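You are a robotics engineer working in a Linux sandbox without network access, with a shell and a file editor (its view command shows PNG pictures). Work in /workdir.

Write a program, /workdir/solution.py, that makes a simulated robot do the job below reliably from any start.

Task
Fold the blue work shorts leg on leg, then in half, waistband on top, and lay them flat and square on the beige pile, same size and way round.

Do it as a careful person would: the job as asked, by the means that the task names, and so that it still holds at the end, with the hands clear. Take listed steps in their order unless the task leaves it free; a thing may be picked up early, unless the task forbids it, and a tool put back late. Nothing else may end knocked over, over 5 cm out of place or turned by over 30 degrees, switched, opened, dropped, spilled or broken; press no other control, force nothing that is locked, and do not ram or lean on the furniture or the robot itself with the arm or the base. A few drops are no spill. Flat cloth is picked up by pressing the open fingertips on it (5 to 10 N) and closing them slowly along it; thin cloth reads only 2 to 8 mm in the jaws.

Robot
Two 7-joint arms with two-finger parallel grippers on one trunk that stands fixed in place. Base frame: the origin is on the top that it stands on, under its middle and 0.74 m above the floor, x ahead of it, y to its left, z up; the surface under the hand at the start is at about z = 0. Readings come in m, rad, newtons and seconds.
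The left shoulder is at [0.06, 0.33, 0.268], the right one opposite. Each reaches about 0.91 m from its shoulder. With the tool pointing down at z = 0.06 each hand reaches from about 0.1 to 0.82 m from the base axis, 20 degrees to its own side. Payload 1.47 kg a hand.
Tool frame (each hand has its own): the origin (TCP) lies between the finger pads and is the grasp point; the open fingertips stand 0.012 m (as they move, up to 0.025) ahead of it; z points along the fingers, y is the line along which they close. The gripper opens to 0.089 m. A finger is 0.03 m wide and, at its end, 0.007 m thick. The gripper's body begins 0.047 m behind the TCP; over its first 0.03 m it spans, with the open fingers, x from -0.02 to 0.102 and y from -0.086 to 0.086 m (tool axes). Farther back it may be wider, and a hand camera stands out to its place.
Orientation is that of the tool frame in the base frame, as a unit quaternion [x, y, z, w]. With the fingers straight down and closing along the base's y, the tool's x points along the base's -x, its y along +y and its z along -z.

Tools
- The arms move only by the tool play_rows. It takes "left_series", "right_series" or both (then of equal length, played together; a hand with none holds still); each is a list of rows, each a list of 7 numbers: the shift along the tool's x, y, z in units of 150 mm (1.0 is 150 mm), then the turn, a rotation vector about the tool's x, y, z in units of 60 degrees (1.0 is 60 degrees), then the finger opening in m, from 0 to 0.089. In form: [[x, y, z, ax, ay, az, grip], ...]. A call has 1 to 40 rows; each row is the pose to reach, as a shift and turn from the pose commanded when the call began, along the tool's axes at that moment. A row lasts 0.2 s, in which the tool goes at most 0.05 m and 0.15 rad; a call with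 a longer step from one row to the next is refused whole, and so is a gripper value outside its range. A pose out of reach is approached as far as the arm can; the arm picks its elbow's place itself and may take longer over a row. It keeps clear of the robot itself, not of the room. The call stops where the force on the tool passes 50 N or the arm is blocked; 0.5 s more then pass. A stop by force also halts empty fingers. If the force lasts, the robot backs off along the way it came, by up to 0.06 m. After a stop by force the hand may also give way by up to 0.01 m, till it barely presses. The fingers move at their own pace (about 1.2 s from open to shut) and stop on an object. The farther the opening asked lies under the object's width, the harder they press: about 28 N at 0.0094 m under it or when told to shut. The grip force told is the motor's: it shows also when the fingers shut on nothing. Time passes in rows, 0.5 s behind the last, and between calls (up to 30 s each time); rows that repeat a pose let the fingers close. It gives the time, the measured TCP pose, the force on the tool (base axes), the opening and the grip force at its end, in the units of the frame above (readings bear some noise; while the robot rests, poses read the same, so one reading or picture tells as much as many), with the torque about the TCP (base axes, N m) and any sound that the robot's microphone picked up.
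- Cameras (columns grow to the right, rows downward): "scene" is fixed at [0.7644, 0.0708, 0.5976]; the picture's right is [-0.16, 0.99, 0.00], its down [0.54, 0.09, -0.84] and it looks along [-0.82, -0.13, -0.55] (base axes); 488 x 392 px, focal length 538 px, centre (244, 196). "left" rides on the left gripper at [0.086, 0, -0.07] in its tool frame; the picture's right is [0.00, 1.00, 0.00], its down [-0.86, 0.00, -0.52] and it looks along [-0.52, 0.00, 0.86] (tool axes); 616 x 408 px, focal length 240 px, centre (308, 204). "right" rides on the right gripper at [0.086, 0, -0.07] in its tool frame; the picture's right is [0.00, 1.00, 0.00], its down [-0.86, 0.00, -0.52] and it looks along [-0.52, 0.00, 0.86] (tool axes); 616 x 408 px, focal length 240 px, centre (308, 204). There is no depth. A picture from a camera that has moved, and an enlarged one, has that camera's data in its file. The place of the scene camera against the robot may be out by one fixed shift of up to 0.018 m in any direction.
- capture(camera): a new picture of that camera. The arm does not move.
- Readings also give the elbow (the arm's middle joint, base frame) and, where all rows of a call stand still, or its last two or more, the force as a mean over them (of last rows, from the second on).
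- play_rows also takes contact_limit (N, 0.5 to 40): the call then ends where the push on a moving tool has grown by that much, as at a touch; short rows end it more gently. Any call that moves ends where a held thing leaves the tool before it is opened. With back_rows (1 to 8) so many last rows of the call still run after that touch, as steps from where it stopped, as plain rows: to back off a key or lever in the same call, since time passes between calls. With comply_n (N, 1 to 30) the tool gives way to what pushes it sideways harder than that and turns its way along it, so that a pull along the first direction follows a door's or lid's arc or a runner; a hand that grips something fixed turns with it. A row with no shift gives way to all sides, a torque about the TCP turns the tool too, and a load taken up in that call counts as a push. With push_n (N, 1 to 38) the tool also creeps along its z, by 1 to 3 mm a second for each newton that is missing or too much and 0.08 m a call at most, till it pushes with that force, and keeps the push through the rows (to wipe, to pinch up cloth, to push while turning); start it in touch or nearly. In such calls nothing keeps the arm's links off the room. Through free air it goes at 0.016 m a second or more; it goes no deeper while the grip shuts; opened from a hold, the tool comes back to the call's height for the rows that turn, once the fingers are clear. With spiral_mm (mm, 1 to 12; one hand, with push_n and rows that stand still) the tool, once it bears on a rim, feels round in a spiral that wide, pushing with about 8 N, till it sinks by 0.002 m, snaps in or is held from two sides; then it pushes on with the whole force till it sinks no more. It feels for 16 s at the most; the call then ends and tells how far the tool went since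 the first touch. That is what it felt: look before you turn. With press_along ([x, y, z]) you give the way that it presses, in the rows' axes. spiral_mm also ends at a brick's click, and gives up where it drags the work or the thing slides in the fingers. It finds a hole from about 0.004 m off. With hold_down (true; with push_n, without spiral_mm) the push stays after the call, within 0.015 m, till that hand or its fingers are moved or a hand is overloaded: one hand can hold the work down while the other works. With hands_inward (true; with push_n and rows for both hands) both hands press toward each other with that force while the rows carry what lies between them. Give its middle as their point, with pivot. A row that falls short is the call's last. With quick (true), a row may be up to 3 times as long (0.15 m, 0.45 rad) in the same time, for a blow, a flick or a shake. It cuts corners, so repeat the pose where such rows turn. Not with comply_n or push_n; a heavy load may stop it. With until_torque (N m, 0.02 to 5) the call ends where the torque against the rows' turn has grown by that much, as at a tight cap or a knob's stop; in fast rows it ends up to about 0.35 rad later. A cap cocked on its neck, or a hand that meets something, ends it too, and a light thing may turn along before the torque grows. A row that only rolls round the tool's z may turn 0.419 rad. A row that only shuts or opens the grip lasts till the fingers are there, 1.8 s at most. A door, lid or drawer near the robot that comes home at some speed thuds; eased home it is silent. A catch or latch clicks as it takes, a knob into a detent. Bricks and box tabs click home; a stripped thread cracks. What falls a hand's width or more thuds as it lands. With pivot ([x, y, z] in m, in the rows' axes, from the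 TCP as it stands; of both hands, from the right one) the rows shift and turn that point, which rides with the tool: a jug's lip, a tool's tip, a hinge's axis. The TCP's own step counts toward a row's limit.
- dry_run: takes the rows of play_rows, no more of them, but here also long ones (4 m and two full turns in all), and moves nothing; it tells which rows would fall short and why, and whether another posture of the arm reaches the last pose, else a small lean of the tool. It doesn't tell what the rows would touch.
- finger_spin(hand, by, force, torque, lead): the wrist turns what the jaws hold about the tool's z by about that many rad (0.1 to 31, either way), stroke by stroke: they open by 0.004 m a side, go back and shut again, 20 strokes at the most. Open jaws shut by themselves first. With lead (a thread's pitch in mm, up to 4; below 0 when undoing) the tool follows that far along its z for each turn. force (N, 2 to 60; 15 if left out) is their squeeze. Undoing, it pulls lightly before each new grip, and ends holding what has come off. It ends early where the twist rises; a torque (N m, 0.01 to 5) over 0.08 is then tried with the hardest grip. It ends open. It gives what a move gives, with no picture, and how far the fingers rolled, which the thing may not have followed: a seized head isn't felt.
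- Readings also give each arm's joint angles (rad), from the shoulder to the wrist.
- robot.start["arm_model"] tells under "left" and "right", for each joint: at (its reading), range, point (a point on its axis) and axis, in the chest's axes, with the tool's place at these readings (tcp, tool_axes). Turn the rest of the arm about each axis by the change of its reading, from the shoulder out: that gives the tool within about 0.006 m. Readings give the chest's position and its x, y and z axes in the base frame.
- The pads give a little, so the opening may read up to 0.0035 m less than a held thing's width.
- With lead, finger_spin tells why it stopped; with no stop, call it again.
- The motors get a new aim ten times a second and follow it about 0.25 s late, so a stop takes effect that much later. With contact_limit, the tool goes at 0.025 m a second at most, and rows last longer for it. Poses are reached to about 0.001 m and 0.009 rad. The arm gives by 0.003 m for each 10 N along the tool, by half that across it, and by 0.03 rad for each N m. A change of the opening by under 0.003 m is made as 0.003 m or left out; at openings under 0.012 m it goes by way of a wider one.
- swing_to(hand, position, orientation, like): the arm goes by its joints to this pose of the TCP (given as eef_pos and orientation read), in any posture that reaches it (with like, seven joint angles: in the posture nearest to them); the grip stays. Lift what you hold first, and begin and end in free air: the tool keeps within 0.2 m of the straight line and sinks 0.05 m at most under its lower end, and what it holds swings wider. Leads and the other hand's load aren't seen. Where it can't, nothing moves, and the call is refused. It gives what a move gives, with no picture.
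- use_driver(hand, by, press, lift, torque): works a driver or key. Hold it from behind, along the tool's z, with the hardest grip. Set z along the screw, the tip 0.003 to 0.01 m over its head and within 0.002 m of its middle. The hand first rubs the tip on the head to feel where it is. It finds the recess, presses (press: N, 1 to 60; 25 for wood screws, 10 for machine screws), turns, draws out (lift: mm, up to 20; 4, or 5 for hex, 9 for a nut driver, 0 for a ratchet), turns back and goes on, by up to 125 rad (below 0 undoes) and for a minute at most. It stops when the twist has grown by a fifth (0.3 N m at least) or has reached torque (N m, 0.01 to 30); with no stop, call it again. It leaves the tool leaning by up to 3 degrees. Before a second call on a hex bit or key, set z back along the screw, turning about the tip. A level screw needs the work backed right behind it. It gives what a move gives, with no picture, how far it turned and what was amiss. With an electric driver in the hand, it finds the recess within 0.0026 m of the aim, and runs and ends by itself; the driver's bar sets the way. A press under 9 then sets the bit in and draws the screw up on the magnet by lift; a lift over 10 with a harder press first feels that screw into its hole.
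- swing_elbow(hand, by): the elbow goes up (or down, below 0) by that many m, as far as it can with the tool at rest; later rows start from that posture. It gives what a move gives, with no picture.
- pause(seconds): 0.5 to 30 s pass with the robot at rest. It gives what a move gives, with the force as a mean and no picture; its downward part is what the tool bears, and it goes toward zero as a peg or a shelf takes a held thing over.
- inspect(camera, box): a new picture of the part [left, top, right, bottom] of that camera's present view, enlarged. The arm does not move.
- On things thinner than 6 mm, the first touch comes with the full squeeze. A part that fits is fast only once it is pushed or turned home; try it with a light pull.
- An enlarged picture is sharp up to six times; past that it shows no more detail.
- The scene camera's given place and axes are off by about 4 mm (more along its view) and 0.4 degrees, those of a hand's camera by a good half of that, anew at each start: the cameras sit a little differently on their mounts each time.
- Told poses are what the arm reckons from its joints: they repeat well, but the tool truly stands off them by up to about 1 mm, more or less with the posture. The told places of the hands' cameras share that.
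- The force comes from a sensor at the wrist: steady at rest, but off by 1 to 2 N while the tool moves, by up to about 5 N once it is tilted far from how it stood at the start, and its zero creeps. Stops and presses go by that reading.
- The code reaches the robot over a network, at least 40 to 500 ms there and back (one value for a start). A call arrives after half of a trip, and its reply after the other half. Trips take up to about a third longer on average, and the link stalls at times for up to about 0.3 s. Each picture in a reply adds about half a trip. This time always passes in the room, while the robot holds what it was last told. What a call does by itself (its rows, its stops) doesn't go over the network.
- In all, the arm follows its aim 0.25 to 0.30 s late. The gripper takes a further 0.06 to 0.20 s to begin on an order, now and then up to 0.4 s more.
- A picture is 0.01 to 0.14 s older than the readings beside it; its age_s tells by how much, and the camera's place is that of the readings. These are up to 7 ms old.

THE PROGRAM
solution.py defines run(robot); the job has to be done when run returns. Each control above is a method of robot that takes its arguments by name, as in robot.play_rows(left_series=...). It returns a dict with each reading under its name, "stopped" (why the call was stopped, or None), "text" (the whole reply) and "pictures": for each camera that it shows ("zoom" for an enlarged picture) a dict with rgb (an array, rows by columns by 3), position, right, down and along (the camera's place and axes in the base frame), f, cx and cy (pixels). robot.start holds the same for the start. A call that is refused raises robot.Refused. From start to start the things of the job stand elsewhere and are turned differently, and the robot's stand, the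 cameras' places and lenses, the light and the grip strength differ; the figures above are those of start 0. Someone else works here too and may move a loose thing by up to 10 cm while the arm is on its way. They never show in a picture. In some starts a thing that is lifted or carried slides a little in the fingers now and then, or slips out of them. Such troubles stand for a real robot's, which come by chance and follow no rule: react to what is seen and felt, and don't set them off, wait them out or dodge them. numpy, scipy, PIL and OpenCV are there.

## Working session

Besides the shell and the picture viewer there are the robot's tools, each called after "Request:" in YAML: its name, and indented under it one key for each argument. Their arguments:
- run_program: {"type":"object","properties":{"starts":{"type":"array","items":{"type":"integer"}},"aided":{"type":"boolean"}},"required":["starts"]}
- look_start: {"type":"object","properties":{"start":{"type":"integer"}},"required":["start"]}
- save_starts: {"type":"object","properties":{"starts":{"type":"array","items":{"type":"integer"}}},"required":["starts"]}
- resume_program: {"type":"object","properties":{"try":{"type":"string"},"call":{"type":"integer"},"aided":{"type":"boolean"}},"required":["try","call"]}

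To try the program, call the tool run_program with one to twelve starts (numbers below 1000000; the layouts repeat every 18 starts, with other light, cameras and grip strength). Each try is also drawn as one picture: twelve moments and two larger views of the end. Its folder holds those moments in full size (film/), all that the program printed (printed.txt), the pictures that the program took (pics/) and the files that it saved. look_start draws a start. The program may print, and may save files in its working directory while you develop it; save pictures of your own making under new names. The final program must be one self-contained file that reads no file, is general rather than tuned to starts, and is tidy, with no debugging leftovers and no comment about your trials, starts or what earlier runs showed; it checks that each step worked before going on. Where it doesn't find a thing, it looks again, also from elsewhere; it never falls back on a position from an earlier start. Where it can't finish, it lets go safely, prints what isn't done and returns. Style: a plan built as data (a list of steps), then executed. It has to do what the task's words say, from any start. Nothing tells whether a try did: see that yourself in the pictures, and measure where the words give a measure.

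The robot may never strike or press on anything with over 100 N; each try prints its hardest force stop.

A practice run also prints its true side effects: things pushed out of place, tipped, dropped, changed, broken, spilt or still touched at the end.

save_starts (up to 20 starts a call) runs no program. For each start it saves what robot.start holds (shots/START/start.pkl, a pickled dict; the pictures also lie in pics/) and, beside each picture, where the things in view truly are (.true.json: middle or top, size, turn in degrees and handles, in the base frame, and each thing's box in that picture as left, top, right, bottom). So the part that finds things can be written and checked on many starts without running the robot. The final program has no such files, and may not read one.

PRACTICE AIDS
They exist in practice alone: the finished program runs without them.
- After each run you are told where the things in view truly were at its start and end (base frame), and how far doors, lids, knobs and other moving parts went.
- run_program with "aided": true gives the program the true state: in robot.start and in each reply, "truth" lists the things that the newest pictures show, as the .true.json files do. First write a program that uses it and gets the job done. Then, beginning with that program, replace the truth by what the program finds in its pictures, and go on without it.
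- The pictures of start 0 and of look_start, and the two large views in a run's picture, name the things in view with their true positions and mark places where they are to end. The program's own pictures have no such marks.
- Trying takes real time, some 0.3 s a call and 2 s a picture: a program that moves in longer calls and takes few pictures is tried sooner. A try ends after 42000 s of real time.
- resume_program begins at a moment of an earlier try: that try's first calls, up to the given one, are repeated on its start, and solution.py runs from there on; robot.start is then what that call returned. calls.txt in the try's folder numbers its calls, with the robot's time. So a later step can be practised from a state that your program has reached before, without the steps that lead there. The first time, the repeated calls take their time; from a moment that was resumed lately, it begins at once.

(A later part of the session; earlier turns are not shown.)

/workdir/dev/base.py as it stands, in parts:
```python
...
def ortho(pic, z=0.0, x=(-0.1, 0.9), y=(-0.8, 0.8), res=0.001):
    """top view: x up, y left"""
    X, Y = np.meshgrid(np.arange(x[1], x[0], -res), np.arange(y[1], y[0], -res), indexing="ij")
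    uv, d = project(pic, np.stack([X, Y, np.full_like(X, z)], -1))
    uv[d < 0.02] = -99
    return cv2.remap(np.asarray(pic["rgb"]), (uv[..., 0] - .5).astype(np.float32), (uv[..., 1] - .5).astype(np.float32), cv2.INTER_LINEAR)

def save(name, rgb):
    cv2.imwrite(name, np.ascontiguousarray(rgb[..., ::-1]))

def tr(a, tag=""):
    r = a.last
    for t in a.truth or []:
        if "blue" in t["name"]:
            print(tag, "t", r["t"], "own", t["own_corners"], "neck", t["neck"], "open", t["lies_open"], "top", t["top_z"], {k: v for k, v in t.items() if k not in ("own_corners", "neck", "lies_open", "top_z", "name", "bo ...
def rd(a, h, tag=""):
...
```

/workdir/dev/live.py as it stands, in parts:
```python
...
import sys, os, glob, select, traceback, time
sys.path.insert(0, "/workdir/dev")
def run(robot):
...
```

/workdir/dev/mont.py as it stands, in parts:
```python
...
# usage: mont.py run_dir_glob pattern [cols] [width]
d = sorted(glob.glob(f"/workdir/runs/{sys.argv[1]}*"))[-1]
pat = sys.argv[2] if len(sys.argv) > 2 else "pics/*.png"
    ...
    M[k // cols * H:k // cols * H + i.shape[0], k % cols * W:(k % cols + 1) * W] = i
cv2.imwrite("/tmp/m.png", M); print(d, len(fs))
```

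Request:
run_program:
  starts: [1,19,37,55,73,91]
  aided: true

```text
start 1: the program ran to its end; ended at 75 s after 36 calls; force stops 0; side effects: none; picture: runs/010_start1/film.png
truly, at the start (base frame, m): blue work shorts middle [0.359, -0.054, 0.027], its own corners (two of the hem, then the upper outer ends) [[0.335, -0.002, 0.001], [0.289, -0.118, 0.001], [0.31, -0.064, 0.013], [0.279, -0.017, 0.001]], the middle of its top edge [0.278, -0.172, 0.034], 24% lying open; folded beige work shorts middle [0.38, 0.378, 0.024], turned 85.0 degrees; folded beige work shorts middle [0.388, 0.373, 0.008], turned 82.0 degrees
truly, at the end (base frame, m): blue work shorts middle [0.284, -0.085, 0.012], its own corners (two of the hem, then the upper outer ends) [[0.157, 0.216, 0.006], [0.202, -0.187, 0.039], [0.488, -0.232, 0.019], [0.446, -0.004, 0.001]], the middle of its top edge [0.345, -0.118, 0.001], 50% lying open; folded beige work shorts middle [0.38, 0.378, 0.024], turned 85.0 degrees; folded beige work shorts middle [0.388, 0.373, 0.008], turned 82.0 degrees
 0.229, 0.466, 2.414, -0.199, 0.532, 0.913] None
hang right t 19.5 p [0.3779, 0.1201, 0.7578] F [-0.1, -0.1, -2.6] w 0.0039 gf 27.9 q [0.368, -0.072, 0.534, 1.122, 0.075, 0.967, 0.021] None
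hang t 19.5 own [[0.392, 0.159, 0.435], [0.448, 0.175, 0.36], [0.41, 0.103, 0.472], [0.333, 0.147, 0.566]] neck [0.416, 0.11, 0.586] open 0.13 top 0.778 {'centre': [0.407, 0.146, 0.593]}
laid right t 25.9 p [0.3789, -0.4021, 0.0595] F [-0.4, -0.1, 1.5] w 0.0039 gf 27.9 q [-0.094, -0.133, -0.134, 2.756, -0.037, 0.515, -0.194] None
strip t 30.4 own [[0.399, -0.221, 0.002], [0.425, -0.137, 0.002], [0.392, -0.273, 0.001], [0.326, -0.349, 0.001]] neck [0.343, -0.403, 0.002] open 0.24 top 0.078 {'centre': [0.404, -0.325, 0.024]}
tip [ 0.42952941 -0.13741176] [ 0.44020286 -0.89789835]
pinch right t 37.3 p [0.4439, -0.1645, 0.034] F [0.2, 1.2, 7.0] w 0.006 gf 21.4 q [-0.052, 0.222, 0.442, 2.445, -0.209, 0.496, 1.681] None
hang right t 40.7 p [0.382, 0.12, 0.7574] F [-0.5, 0.1, -2.4] w 0.0039 gf 27.8 q [0.281, -0.052, 0.618, 1.093, 0.079, 0.988, 0.016] None
hang t 40.7 own [[0.395, 0.249, 0.265], [0.362, 0.213, 0.641], [0.399, 0.194, 0.361], [0.409, 0.121, 0.244]] neck [0.531, 0.161, 0.346] open 0.11 top 0.774 {'centre': [0.404, 0.154, 0.477]}
laid right t 47.0 p [0.3776, -0.4015, 0.0578] F [-0.4, 0.0, 0.3] w 0.0039 gf 27.6 q [-0.206, -0.126, -0.016, 2.752, -0.007, 0.52, -0.213] None
strip t 48.5 own [[0.449, -0.029, 0.024], [0.393, -0.308, 0.034], [0.467, -0.074, 0.059], [0.384, -0.147, 0.001]] neck [0.498, -0.195, 0.001] open 0.26 top 0.077 {'centre': [0.429, -0.219, 0.025]}
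tip [ 0.413    -0.025125] [ 0.06176739 -0.99809057]
pinch left t 56.0 p [0.4153, -0.0569, 0.0292] F [-1.4, 0.4, 7.5] w 0.0104 gf 24.2 q [0.422, 0.522, 0.421, 2.014, -0.332, 0.665, -0.457] None
stretch 0.56 [-0.2, 17.2, -0.9] [0.2, -17.1, -1.4] 0.0057 0.0081
stretch t 62.1 own [[0.528, 0.196, 0.481], [0.619, -0.232, 0.47], [0.628, -0.206, 0.17], [0.613, -0.011, 0.185]] neck [0.514, -0.125, 0.207] open 0.17 top 0.516 {'centre': [0.583, -0.118, 0.385]}
 right t 67.3 p [0.1684, -0.3814, 0.039] F [0.7, 18.1, 0.0] w 0.0039 gf 27.8 q [-0.293, -0.19, -0.145, 2.918, -0.04, 1.047, -0.354] None
 left t 67.3 p [0.1783, 0.1746, 0.0434] F [0.1, -17.8, 3.5] w 0.0073 gf 15.4 q [0.222, -0.37, 0.785, 2.904, 0.342, 0.876, 0.682] None
laid t 75.1 own [[0.157, 0.216, 0.006], [0.202, -0.187, 0.039], [0.488, -0.232, 0.019], [0.446, -0.004, 0.001]] neck [0.345, -0.118, 0.001] open 0.5 top 0.049 {'centre': [0.284, -0.085, 0.012]}

start 19: the program ran to its end; ended at 80 s after 36 calls; force stops 0; side effects: crew shorts is still touched; picture: runs/010_start19/film.png
truly, at the start (base frame, m): blue work shorts middle [0.359, -0.054, 0.027], its own corners (two of the hem, then the upper outer ends) [[0.335, -0.002, 0.001], [0.289, -0.118, 0.001], [0.31, -0.064, 0.013], [0.279, -0.017, 0.001]], the middle of its top edge [0.278, -0.172, 0.034], 24% lying open; folded beige work shorts middle [0.38, 0.378, 0.024], turned 85.0 degrees; folded beige work shorts middle [0.388, 0.373, 0.008], turned 82.0 degrees
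truly, at the end (base frame, m): blue work shorts middle [0.225, -0.141, 0.011], its own corners (two of the hem, then the upper outer ends) [[0.504, -0.238, 0.003], [0.163, 0.197, 0.01], [0.285, -0.149, 0.001], [0.21, -0.334, 0.053]], the middle of its top edge [0.191, -0.283, 0.003], 57% lying open; folded beige work shorts middle [0.38, 0.378, 0.024], turned 85.0 degrees; folded beige work shorts middle [0.388, 0.373, 0.008], turned 82.0 degrees
f 27.6 q [0.314, 0.384, 0.215, 2.19, -0.147, 0.574, -0.78] None
hang right t 20.6 p [0.3802, 0.121, 0.7562] F [0.0, -0.9, -2.1] w 0.0032 gf 27.7 q [0.447, -0.059, 0.468, 1.112, 0.054, 0.972, 0.035] None
hang t 20.6 own [[0.416, 0.069, 0.551], [0.403, 0.078, 0.533], [0.413, 0.158, 0.343], [0.345, 0.207, 0.336]] neck [0.359, 0.05, 0.392] open 0.1 top 0.776 {'centre': [0.398, 0.148, 0.551]}
laid right t 27.2 p [0.3773, -0.4013, 0.058] F [-0.4, -0.9, 3.0] w 0.0032 gf 28.3 q [-0.038, -0.134, -0.19, 2.761, -0.058, 0.511, -0.176] None
strip t 32.1 own [[0.371, -0.364, 0.001], [0.341, -0.333, 0.002], [0.41, -0.08, 0.003], [0.319, -0.084, 0.011]] neck [0.343, -0.253, 0.001] open 0.27 top 0.08 {'centre': [0.395, -0.279, 0.021]}
tip [ 0.35445902 -0.08511475] [ 0.25448056 -0.96707789]
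pinch right t 38.9 p [0.3624, -0.1145, 0.0354] F [0.1, -3.0, 7.6] w 0.0061 gf 21.9 q [0.208, 0.086, 0.401, 2.608, -0.087, 0.456, 0.431] None
hang right t 42.2 p [0.3806, 0.119, 0.7572] F [-0.3, -0.7, -2.0] w 0.0043 gf 17.4 q [0.386, -0.059, 0.517, 1.105, 0.079, 0.983, 0.017] None
hang t 42.2 own [[0.423, 0.153, 0.385], [0.367, 0.1, 0.165], [0.375, 0.205, 0.413], [0.353, 0.163, 0.734]] neck [0.37, 0.166, 0.604] open 0.08 top 0.78 {'centre': [0.401, 0.144, 0.494]}
laid right t 48.8 p [0.3788, -0.4011, 0.0583] F [-0.4, -1.1, 5.9] w 0.0049 gf 18.1 q [-0.087, -0.127, -0.138, 2.754, -0.044, 0.515, -0.185] None
strip t 51.2 own [[0.483, -0.152, 0.011], [0.378, -0.074, 0.002], [0.372, -0.176, 0.052], [0.37, -0.356, 0.047]] neck [0.36, -0.367, 0.013] open 0.25 top 0.06 {'centre': [0.4, -0.273, 0.019]}
tip [ 0.377  -0.0695] [ 0.01562752 -0.99987788]
pinch left t 58.9 p [0.3788, -0.1018, 0.0319] F [0.3, -2.2, 7.3] w 0.0067 gf 21.8 q [0.571, 0.536, 0.382, 1.972, -0.305, 0.677, 1.155] None
stretch 0.56 [-0.1, 4.9, -1.7] [0.3, -5.5, -1.1] 0.0052 0.0052
stretch t 64.4 own [[0.58, -0.263, 0.13], [0.556, 0.175, 0.489], [0.491, -0.157, 0.244], [0.543, -0.328, 0.496]] neck [0.531, -0.297, 0.37] open 0.24 top 0.514 {'centre': [0.555, -0.156, 0.393]}
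 right t 70.4 p [0.1688, -0.375, 0.0385] F [1.3, 3.9, 4.4] w 0.0052 gf 19.5 q [-0.141, -0.197, -0.272, 2.923, -0.058, 1.047, -0.346] None
 left t 70.4 p [0.1705, 0.1787, 0.0409] F [0.7, -4.6, -0.5] w 0.0052 gf 17.9 q [0.354, -0.332, 0.653, 2.918, 0.271, 0.869, 0.733] None
laid t 79.3 own [[0.504, -0.238, 0.003], [0.163, 0.197, 0.01], [0.285, -0.149, 0.001], [0.21, -0.334, 0.053]] neck [0.191, -0.283, 0.003] open 0.57 top 0.061 {'centre': [0.225, -0.141, 0.011]}

start 37: the program ran to its end; ended at 99 s after 40 calls; force stops 0; side effects: none; picture: runs/010_start37/film.png
truly, at the start (base frame, m): blue work shorts middle [0.359, -0.054, 0.027], its own corners (two of the hem, then the upper outer ends) [[0.335, -0.002, 0.001], [0.289, -0.118, 0.001], [0.31, -0.064, 0.013], [0.279, -0.017, 0.001]], the middle of its top edge [0.278, -0.172, 0.034], 24% lying open; folded beige work shorts middle [0.38, 0.378, 0.024], turned 85.0 degrees; folded beige work shorts middle [0.388, 0.373, 0.008], turned 82.0 degrees
truly, at the end (base frame, m): blue work shorts middle [0.288, -0.086, 0.013], its own corners (two of the hem, then the upper outer ends) [[0.132, 0.232, 0.008], [0.192, -0.394, 0.004], [0.424, -0.235, 0.002], [0.469, 0.017, 0.002]], the middle of its top edge [0.372, -0.049, 0.006], 60% lying open; folded beige work shorts middle [0.38, 0.378, 0.024], turned 85.0 degrees; folded beige work shorts middle [0.388, 0.373, 0.008], turned 82.0 degrees
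, [0.348, 0.228, 0.228], [0.444, 0.086, 0.302], [0.334, 0.169, 0.536]] neck [0.357, 0.045, 0.469] open 0.13 top 0.778 {'centre': [0.414, 0.148, 0.518]}
laid right t 29.2 p [0.3804, -0.4013, 0.0597] F [-0.4, -0.2, 2.3] w 0.0057 gf 20.2 q [-0.187, -0.127, -0.031, 2.751, -0.016, 0.517, -0.211] None
strip t 35.2 own [[0.355, -0.305, 0.047], [0.368, 0.03, 0.005], [0.368, -0.195, 0.001], [0.267, -0.384, 0.001]] neck [0.308, -0.377, 0.001] open 0.31 top 0.07 {'centre': [0.374, -0.278, 0.021]}
tip [0.372   0.03075] [-0.11995714 -0.99277907]
pinch right t 47.2 p [0.3685, 0.0006, 0.0279] F [-0.8, 0.6, 5.9] w 0.0057 gf 5.3 q [0.305, 0.347, 0.499, 2.304, -0.319, 0.553, -0.4] None
hang right t 50.7 p [0.3819, 0.121, 0.7567] F [0.1, 0.4, -1.6] w 0.0023 gf 27.5 q [0.253, -0.058, 0.646, 1.101, 0.082, 0.979, 0.014] None
hang t 50.7 own [[0.347, 0.095, 0.068], [0.421, 0.138, 0.762], [0.32, 0.254, 0.325], [0.293, 0.05, 0.106]] neck [0.368, 0.166, 0.206] open 0.13 top 0.774 {'centre': [0.379, 0.122, 0.354]}
laid right t 57.8 p [0.379, -0.402, 0.0589] F [0.0, 0.1, 0.6] w 0.0023 gf 27.9 q [-0.236, -0.126, 0.016, 2.749, 0.003, 0.522, -0.225] None
strip t 59.5 own [[0.359, 0.043, 0.006], [0.423, -0.404, 0.034], [0.27, -0.149, 0.011], [0.314, -0.034, 0.001]] neck [0.305, -0.004, 0.029] open 0.38 top 0.072 {'centre': [0.363, -0.174, 0.019]}
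tip [0.36633333 0.05066667] [ 0.48072302 -0.8768725 ]
pinch left t 71.7 p [0.3815, 0.0226, 0.0271] F [-0.7, -0.1, 6.6] w 0.0052 gf 3.2 q [0.401, 0.305, 0.347, 2.34, -0.208, 0.52, -0.154] None
stretch 0.56 [0.1, 1.4, -0.8] [-0.4, -1.3, -0.9] 0.0023 0.0031
stretch 0.58 [0.3, 2.2, -1.0] [-0.2, -1.9, -1.2] 0.0023 0.0031
stretch 0.6 [0.1, 2.6, -1.0] [-0.1, -2.1, -1.2] 0.0023 0.0031
stretch 0.62 [0.2, 3.0, -1.1] [-0.2, -2.6, -1.3] 0.0023 0.0031
stretch 0.64 [0.1, 4.0, -0.8] [-0.7, -3.4, -1.4] 0.0023 0.0031
stretch t 82.4 own [[0.525, 0.212, 0.483], [0.589, -0.42, 0.481], [0.55, -0.235, 0.12], [0.586, 0.013, 0.116]] neck [0.49, -0.062, 0.142] open 0.21 top 0.506 {'centre': [0.556, -0.099, 0.33]}
 right t 89.2 p [0.1688, -0.4165, 0.0402] F [0.6, 1.9, 0.7] w 0.0023 gf 27.9 q [-0.417, -0.241, -0.269, 2.923, -0.08, 0.998, -0.593] None
 left t 89.2 p [0.1707, 0.2205, 0.0396] F [1.0, -2.3, 1.9] w 0.0031 gf 27.5 q [0.262, -0.309, 0.579, 2.934, 0.206, 0.949, 0.614] None
laid t 98.2 own [[0.132, 0.232, 0.008], [0.192, -0.394, 0.004], [0.424, -0.235, 0.002], [0.469, 0.017, 0.002]] neck [0.372, -0.049, 0.006] open 0.6 top 0.055 {'centre': [0.288, -0.086, 0.013]}

start 55: the program ran to its end; ended at 83 s after 45 calls; force stops 0; side effects: none; picture: runs/010_start55/film.png
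truly, at the start (base frame, m): blue work shorts middle [0.359, -0.054, 0.027], its own corners (two of the hem, then the upper outer ends) [[0.335, -0.002, 0.001], [0.289, -0.118, 0.001], [0.31, -0.064, 0.013], [0.279, -0.017, 0.001]], the middle of its top edge [0.278, -0.172, 0.034], 24% lying open; folded beige work shorts middle [0.38, 0.378, 0.024], turned 85.0 degrees; folded beige work shorts middle [0.388, 0.373, 0.008], turned 82.0 degrees
truly, at the end (base frame, m): blue work shorts middle [0.461, 0.246, 0.019], its own corners (two of the hem, then the upper outer ends) [[0.103, 0.251, 0.002], [0.501, 0.246, 0.012], [0.648, 0.282, -0.12], [0.543, 0.247, 0.032]], the middle of its top edge [0.62, 0.389, -0.002], 39% lying open; folded beige work shorts middle [0.38, 0.378, 0.024], turned 85.0 degrees; folded beige work shorts middle [0.388, 0.373, 0.008], turned 82.0 degrees
21, 0.009], [0.397, -0.377, 0.033]] neck [0.273, -0.322, 0.022] open 0.27 top 0.07 {'centre': [0.364, -0.293, 0.022]}
tip [ 0.3508 -0.0952] [ 0.01943557 -0.99981111]
pinch right t 39.3 p [0.3514, -0.1244, 0.0351] F [0.6, 0.8, 6.1] w 0.0044 gf 25.6 q [0.171, 0.049, 0.438, 2.653, -0.058, 0.452, 0.639] None
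hang right t 42.9 p [0.3818, 0.1175, 0.7577] F [0.6, 0.4, -1.8] w 0.0039 gf 25.7 q [0.387, -0.073, 0.506, 1.127, 0.082, 0.962, 0.019] None
hang t 42.9 own [[0.338, 0.171, 0.259], [0.328, 0.179, 0.577], [0.397, 0.116, 0.456], [0.386, 0.046, 0.29]] neck [0.324, 0.13, 0.407] open 0.13 top 0.757 {'centre': [0.399, 0.127, 0.508]}
laid right t 48.9 p [0.3771, -0.4023, 0.0578] F [0.6, -0.1, 2.5] w 0.0039 gf 26.0 q [-0.08, -0.129, -0.15, 2.756, -0.042, 0.518, -0.194] None
strip t 50.3 own [[0.291, -0.098, 0.002], [0.278, -0.33, 0.041], [0.379, -0.267, 0.045], [0.348, -0.203, 0.001]] neck [0.251, -0.313, 0.008] open 0.28 top 0.083 {'centre': [0.362, -0.3, 0.02]}
tip [ 0.34233333 -0.06933333] [ 0.08822224 -0.99610082]
pinch left t 56.6 p [0.3461, -0.1011, 0.027] F [0.2, -0.5, 6.4] w 0.0044 gf 15.8 q [0.586, 0.501, 0.407, 2.051, -0.321, 0.641, 1.295] None
stopped: stopped in row 1 (right hand): the held thing left the tool; the commanded pose is now the measured one
stretch 0.56 [0.3, 0.8, -0.2] [0.6, 0.8, -2.1] 0.0 0.0036
stretch 0.58 [0.3, 0.4, -0.3] [0.2, 0.0, -2.0] 0.0 0.0036
stretch 0.6 [0.3, 0.3, -0.1] [0.0, 0.1, -2.2] 0.0 0.0036
stretch 0.62 [0.1, 0.6, 0.2] [0.4, 0.0, -2.5] 0.0 0.0036
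stretch 0.64 [0.2, 0.7, 0.4] [0.3, 0.0, -2.3] 0.0 0.0036
stretch 0.66 [0.1, 0.8, 0.4] [0.1, 0.0, -2.0] 0.0 0.0036
stretch 0.68 [-0.2, 0.8, 0.2] [0.3, 0.4, -2.3] 0.0 0.0036
stretch 0.7 [0.2, 0.7, 0.1] [0.4, -0.1, -2.2] 0.0 0.0036
stretch 0.72 [-0.1, 0.7, 0.0] [0.1, 0.1, -2.3] 0.0 0.0036
stretch 0.74 [-0.1, 0.6, 0.1] [0.0, 0.2, -1.9] 0.0 0.0036
stretch t 69.7 own [[0.516, 0.294, 0.466], [0.501, 0.24, 0.014], [0.643, 0.239, -0.095], [0.654, 0.229, 0.122]] neck [0.638, 0.34, 0.014] open 0.15 top 0.515 {'centre': [0.583, 0.237, 0.163]}
 right t 74.3 p [0.1683, -0.4655, 0.0403] F [0.4, 0.7, -0.3] w 0.0 gf 21.1 q [-0.37, -0.312, -0.585, 2.922, -0.223, 0.906, -0.719] None
 left t 74.3 p [0.1703, 0.2699, 0.0405] F [2.5, 0.4, 1.6] w 0.0036 gf 25.9 q [0.126, -0.246, 0.414, 2.932, 0.11, 1.031, 0.41] None
laid t 82.5 own [[0.103, 0.251, 0.002], [0.501, 0.246, 0.012], [0.648, 0.282, -0.12], [0.543, 0.247, 0.032]] neck [0.62, 0.389, -0.002] open 0.39 top 0.063 {'centre': [0.461, 0.246, 0.019]}

start 73: the program ran to its end; ended at 89 s after 45 calls; force stops 0; side effects: crew shorts on the floor; picture: runs/010_start73/film.png
truly, at the start (base frame, m): blue work shorts middle [0.359, -0.054, 0.027], its own corners (two of the hem, then the upper outer ends) [[0.335, -0.002, 0.001], [0.289, -0.118, 0.001], [0.31, -0.064, 0.013], [0.279, -0.017, 0.001]], the middle of its top edge [0.278, -0.172, 0.034], 24% lying open; folded beige work shorts middle [0.38, 0.378, 0.024], turned 85.0 degrees; folded beige work shorts middle [0.388, 0.373, 0.008], turned 82.0 degrees
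truly, at the end (base frame, m): blue work shorts middle [0.159, -0.464, -0.709], its own corners (two of the hem, then the upper outer ends) [[0.209, -0.539, -0.732], [0.11, -0.433, -0.739], [0.245, -0.405, -0.739], [0.11, -0.414, -0.739]], the middle of its top edge [0.182, -0.546, -0.739], 19% lying open; folded beige work shorts middle [0.38, 0.378, 0.024], turned 85.0 degrees; folded beige work shorts middle [0.388, 0.373, 0.008], turned 82.0 degrees
0.379, -0.474, 0.018] open 0.27 top 0.072 {'centre': [0.365, -0.304, 0.024]}
tip [ 0.326      -0.08138462] [ 0.30777866 -0.95145799]
pinch right t 38.2 p [0.3338, -0.1118, 0.0274] F [-1.0, -0.2, 6.9] w 0.0044 gf 25.9 q [0.475, 0.054, 0.192, 2.679, -0.017, 0.417, -1.199] None
hang right t 41.7 p [0.3789, 0.1215, 0.7566] F [-0.2, 1.7, -1.2] w 0.004 gf 25.7 q [0.442, -0.065, 0.475, 1.122, 0.054, 0.963, 0.035] None
hang t 41.7 own [[0.433, 0.18, 0.541], [0.327, 0.062, 0.268], [0.348, 0.186, 0.246], [0.359, 0.021, 0.324]] neck [0.464, 0.125, 0.329] open 0.11 top 0.787 {'centre': [0.377, 0.121, 0.458]}
laid right t 48.1 p [0.3781, -0.4017, 0.0584] F [-0.1, -0.1, 0.7] w 0.004 gf 26.1 q [-0.04, -0.131, -0.19, 2.756, -0.056, 0.517, -0.175] None
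strip t 49.7 own [[0.422, -0.398, 0.002], [0.332, -0.162, 0.001], [0.386, -0.044, 0.009], [0.266, -0.18, 0.003]] neck [0.43, -0.22, 0.001] open 0.27 top 0.086 {'centre': [0.358, -0.248, 0.024]}
tip [ 0.41822222 -0.04518519] [-0.24496934 -0.96953082]
pinch left t 57.8 p [0.4126, -0.0766, 0.0332] F [1.1, -1.6, 6.8] w 0.008 gf 25.4 q [0.424, 0.552, 0.457, 1.967, -0.374, 0.689, -0.71] None
stopped: stopped in row 1 (left hand): the held thing left the tool; the commanded pose is now the measured one
stretch 0.56 [-0.3, -1.1, -1.9] [0.6, -0.5, 0.0] 0.004 0.0
stretch 0.58 [-0.3, -0.5, -2.4] [0.1, 0.0, -0.2] 0.004 0.0
stretch 0.6 [0.0, -0.2, -2.6] [0.5, -0.7, 0.0] 0.004 0.0
stretch 0.62 [0.0, -0.2, -2.4] [0.3, -0.2, 0.0] 0.004 0.0
stretch 0.64 [-0.1, 0.0, -2.4] [0.1, -0.6, -0.1] 0.004 0.0
stretch 0.66 [0.2, 0.0, -2.3] [0.6, -0.7, -0.3] 0.004 0.0
stretch 0.68 [-0.1, -0.3, -2.4] [0.3, -0.6, -0.1] 0.004 0.0
stretch 0.7 [-0.4, -0.3, -2.5] [0.2, -0.7, -0.1] 0.004 0.0
stretch 0.72 [-0.3, -0.2, -2.4] [0.3, -0.4, -0.1] 0.004 0.0
stretch 0.74 [-0.2, 0.0, -2.7] [0.2, -0.6, 0.2] 0.004 0.0
stretch t 73.9 own [[0.584, -0.498, 0.283], [0.492, -0.46, -0.014], [0.586, -0.42, 0.001], [0.463, -0.431, 0.062]] neck [0.57, -0.562, 0.083] open 0.09 top 0.519 {'centre': [0.531, -0.474, 0.208]}
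 right t 79.4 p [0.1703, -0.4647, 0.0397] F [-0.6, 0.6, -2.7] w 0.004 gf 26.4 q [-0.34, -0.316, -0.606, 2.923, -0.232, 0.902, -0.707] None
 left t 79.4 p [0.1703, 0.27, 0.0396] F [0.6, -0.3, 0.8] w 0.0 gf 0.4 q [-0.035, -0.258, 0.586, 2.929, 0.161, 1.035, 0.367] None
laid t 88.2 own [[0.209, -0.539, -0.732], [0.11, -0.433, -0.739], [0.245, -0.405, -0.739], [0.11, -0.414, -0.739]] neck [0.182, -0.546, -0.739] open 0.19 top -0.638 {'centre': [0.159, -0.464, -0.709]}

start 91: the program ran to its end; ended at 95 s after 45 calls; force stops 1, the hardest at 50 N; side effects: none; picture: runs/010_start91/film.png
truly, at the start (base frame, m): blue work shorts middle [0.359, -0.054, 0.027], its own corners (two of the hem, then the upper outer ends) [[0.335, -0.002, 0.001], [0.289, -0.118, 0.001], [0.31, -0.064, 0.013], [0.279, -0.017, 0.001]], the middle of its top edge [0.278, -0.172, 0.034], 24% lying open; folded beige work shorts middle [0.38, 0.378, 0.024], turned 85.0 degrees; folded beige work shorts middle [0.388, 0.373, 0.008], turned 82.0 degrees
truly, at the end (base frame, m): blue work shorts middle [0.439, 0.245, 0.034], its own corners (two of the hem, then the upper outer ends) [[0.535, 0.076, 0.004], [0.156, 0.298, 0.002], [0.509, 0.263, 0.028], [0.467, 0.148, 0.007]], the middle of its top edge [0.565, 0.305, 0.005], 32% lying open; folded beige work shorts middle [0.383, 0.382, 0.024], turned 85.0 degrees; folded beige work shorts middle [0.389, 0.371, 0.008], turned 83.0 degrees
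2.667, -0.065, 0.414, 0.356] None
stopped: stopped in row 13 (right hand): the held thing left the tool; the commanded pose is now the measured one
hang right t 47.9 p [0.3815, 0.1148, 0.7557] F [0.4, 0.7, 0.6] w 0.0 gf 17.4 q [0.262, -0.096, 0.595, 1.148, 0.143, 0.956, -0.017] stopped in row 13 (right hand): the held thing left the tool; the commanded pose is now the measured one
hang t 47.9 own [[0.367, 0.095, 0.08], [0.322, 0.23, 0.034], [0.486, 0.213, 0.031], [0.295, 0.089, 0.006]] neck [0.441, 0.139, 0.001] open 0.21 top 0.108 {'centre': [0.419, 0.137, 0.03]}
laid right t 54.8 p [0.3786, -0.401, 0.0597] F [-0.5, 0.3, -0.1] w 0.0 gf 16.9 q [-0.171, -0.134, -0.049, 2.756, -0.019, 0.52, -0.202] None
strip t 57.2 own [[0.36, 0.102, 0.064], [0.322, 0.23, 0.034], [0.486, 0.213, 0.031], [0.295, 0.089, 0.006]] neck [0.441, 0.139, 0.001] open 0.21 top 0.104 {'centre': [0.419, 0.137, 0.03]}
tip [0.33707317 0.26458537] [-0.16458918 -0.98636221]
stopped: stopped in row 3 (left hand): the force on the tool passed its limit at 50 N (the readings are from after the stop); the commanded pose is now the measured one
pinch left t 65.2 p [0.3353, 0.2323, 0.0566] F [-0.9, -4.8, 6.9] w 0.0048 gf 14.1 q [0.304, -0.236, 0.04, 2.868, 0.033, 0.515, 0.14] None
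stretch 0.56 [0.0, 0.6, 0.2] [0.1, 0.0, -2.3] 0.0 0.0027
stretch 0.58 [-0.2, 0.6, -0.1] [0.0, -0.2, -2.3] 0.0 0.0027
stretch 0.6 [-0.3, 0.8, 0.1] [0.0, -0.2, -1.8] 0.0 0.0027
stretch 0.62 [0.1, 0.5, 0.0] [0.2, -0.1, -2.6] 0.0 0.0027
stretch 0.64 [-0.3, 0.5, 0.3] [0.2, -0.3, -2.6] 0.0 0.0027
stretch 0.66 [0.2, 0.3, -0.3] [0.0, -0.1, -2.4] 0.0 0.0027
stretch 0.68 [-0.2, 0.4, -0.2] [0.0, -0.2, -2.5] 0.0 0.0027
stretch 0.7 [-0.3, 0.6, 0.1] [0.0, -0.3, -2.5] 0.0 0.0027
stretch 0.72 [-0.3, 0.6, 0.0] [0.0, -0.4, -2.4] 0.0 0.0027
stretch 0.74 [-0.2, 0.8, -0.2] [0.1, -0.3, -2.4] 0.0 0.0027
stretch t 79.7 own [[0.509, 0.081, 0.005], [0.549, 0.322, 0.483], [0.538, 0.282, 0.071], [0.466, 0.151, 0.008]] neck [0.573, 0.295, 0.012] open 0.15 top 0.519 {'centre': [0.555, 0.234, 0.173]}
 right t 85.6 p [0.1687, -0.4657, 0.0403] F [-0.1, 0.2, 0.2] w 0.0 gf 17.2 q [-0.44, -0.309, -0.508, 2.929, -0.194, 0.895, -0.749] None
 left t 85.6 p [0.1697, 0.2703, 0.0385] F [3.1, 0.1, 5.1] w 0.0027 gf 20.9 q [0.274, -0.234, 0.251, 2.939, 0.065, 1.019, 0.459] None
laid t 94.9 own [[0.535, 0.076, 0.004], [0.156, 0.298, 0.002], [0.509, 0.263, 0.028], [0.467, 0.148, 0.007]] neck [0.565, 0.305, 0.005] open 0.32 top 0.081 {'centre': [0.439, 0.245, 0.034]}
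```

```bash
cd /workdir; cat > dev/tops.py <<'EOF'
import sys, glob, os
sys.path.insert(0, "/workdir/dev")
from base import *
# usage: tops.py run pattern [res] [starts]: top views (one row a start) with true corners marked
res = float(sys.argv[3]) if len(sys.argv) > 3 else 0.0025
X, Y = (0.0, 0.72), eval(os.environ.get("YR", "(-0.55, 0.4)"))
rows = []
for d in sorted(glob.glob(f"/workdir/runs/{sys.argv[1]}*"), key=lambda d: int(d.split("start")[-1].split("_")[0])):
    if len(sys.argv) > 4 and d.split("start")[-1] not in sys.argv[4].split(","): continue
    row = []
    for f in sorted(sum((glob.glob(f"{d}/s*{p}*.pkl") for p in sys.argv[2].split(",")), [])):
        p = pickle.load(open(f, "rb"))
        im = np.clip(ortho(p, 0.01, X, Y, res) * 1.3, 0, 255).astype(np.uint8)
        for t in p.get("truth") or []:
            if "blue" in t["name"]:
                for c, n in zip(t["own_corners"] + [t["neck"]], ["H", "H", "W", "W", "N"]):
                    q = (int((Y[1] - c[1]) / res), int((X[1] - c[0]) / res))
                    cv2.circle(im, q, 2, (255, 0, 0), -1); cv2.putText(im, n, (q[0] + 3, q[1]), 0, 0.4, (255, 255, 0), 1)
        cv2.putText(im, d.split("start")[-1] + " " + os.path.basename(f)[:-4], (4, 16), 0, 0.5, (255, 0, 0), 2)
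        row.append(im)
    if row: rows.append(row)
cols = int(os.environ.get("COLS", 0))
if cols:
    al = sum(rows, []); rows = [al[i:i + cols] for i in range(0, len(al), cols)]
n = max(map(len, rows))
save("/tmp/m.png", np.vstack([np.hstack(r + [0 * r[0]] * (n - len(r))) for r in rows]))
EOF
COLS=6 python3 dev/tops.py 010 strip,laid 0.003
```

```text
(no output)
```

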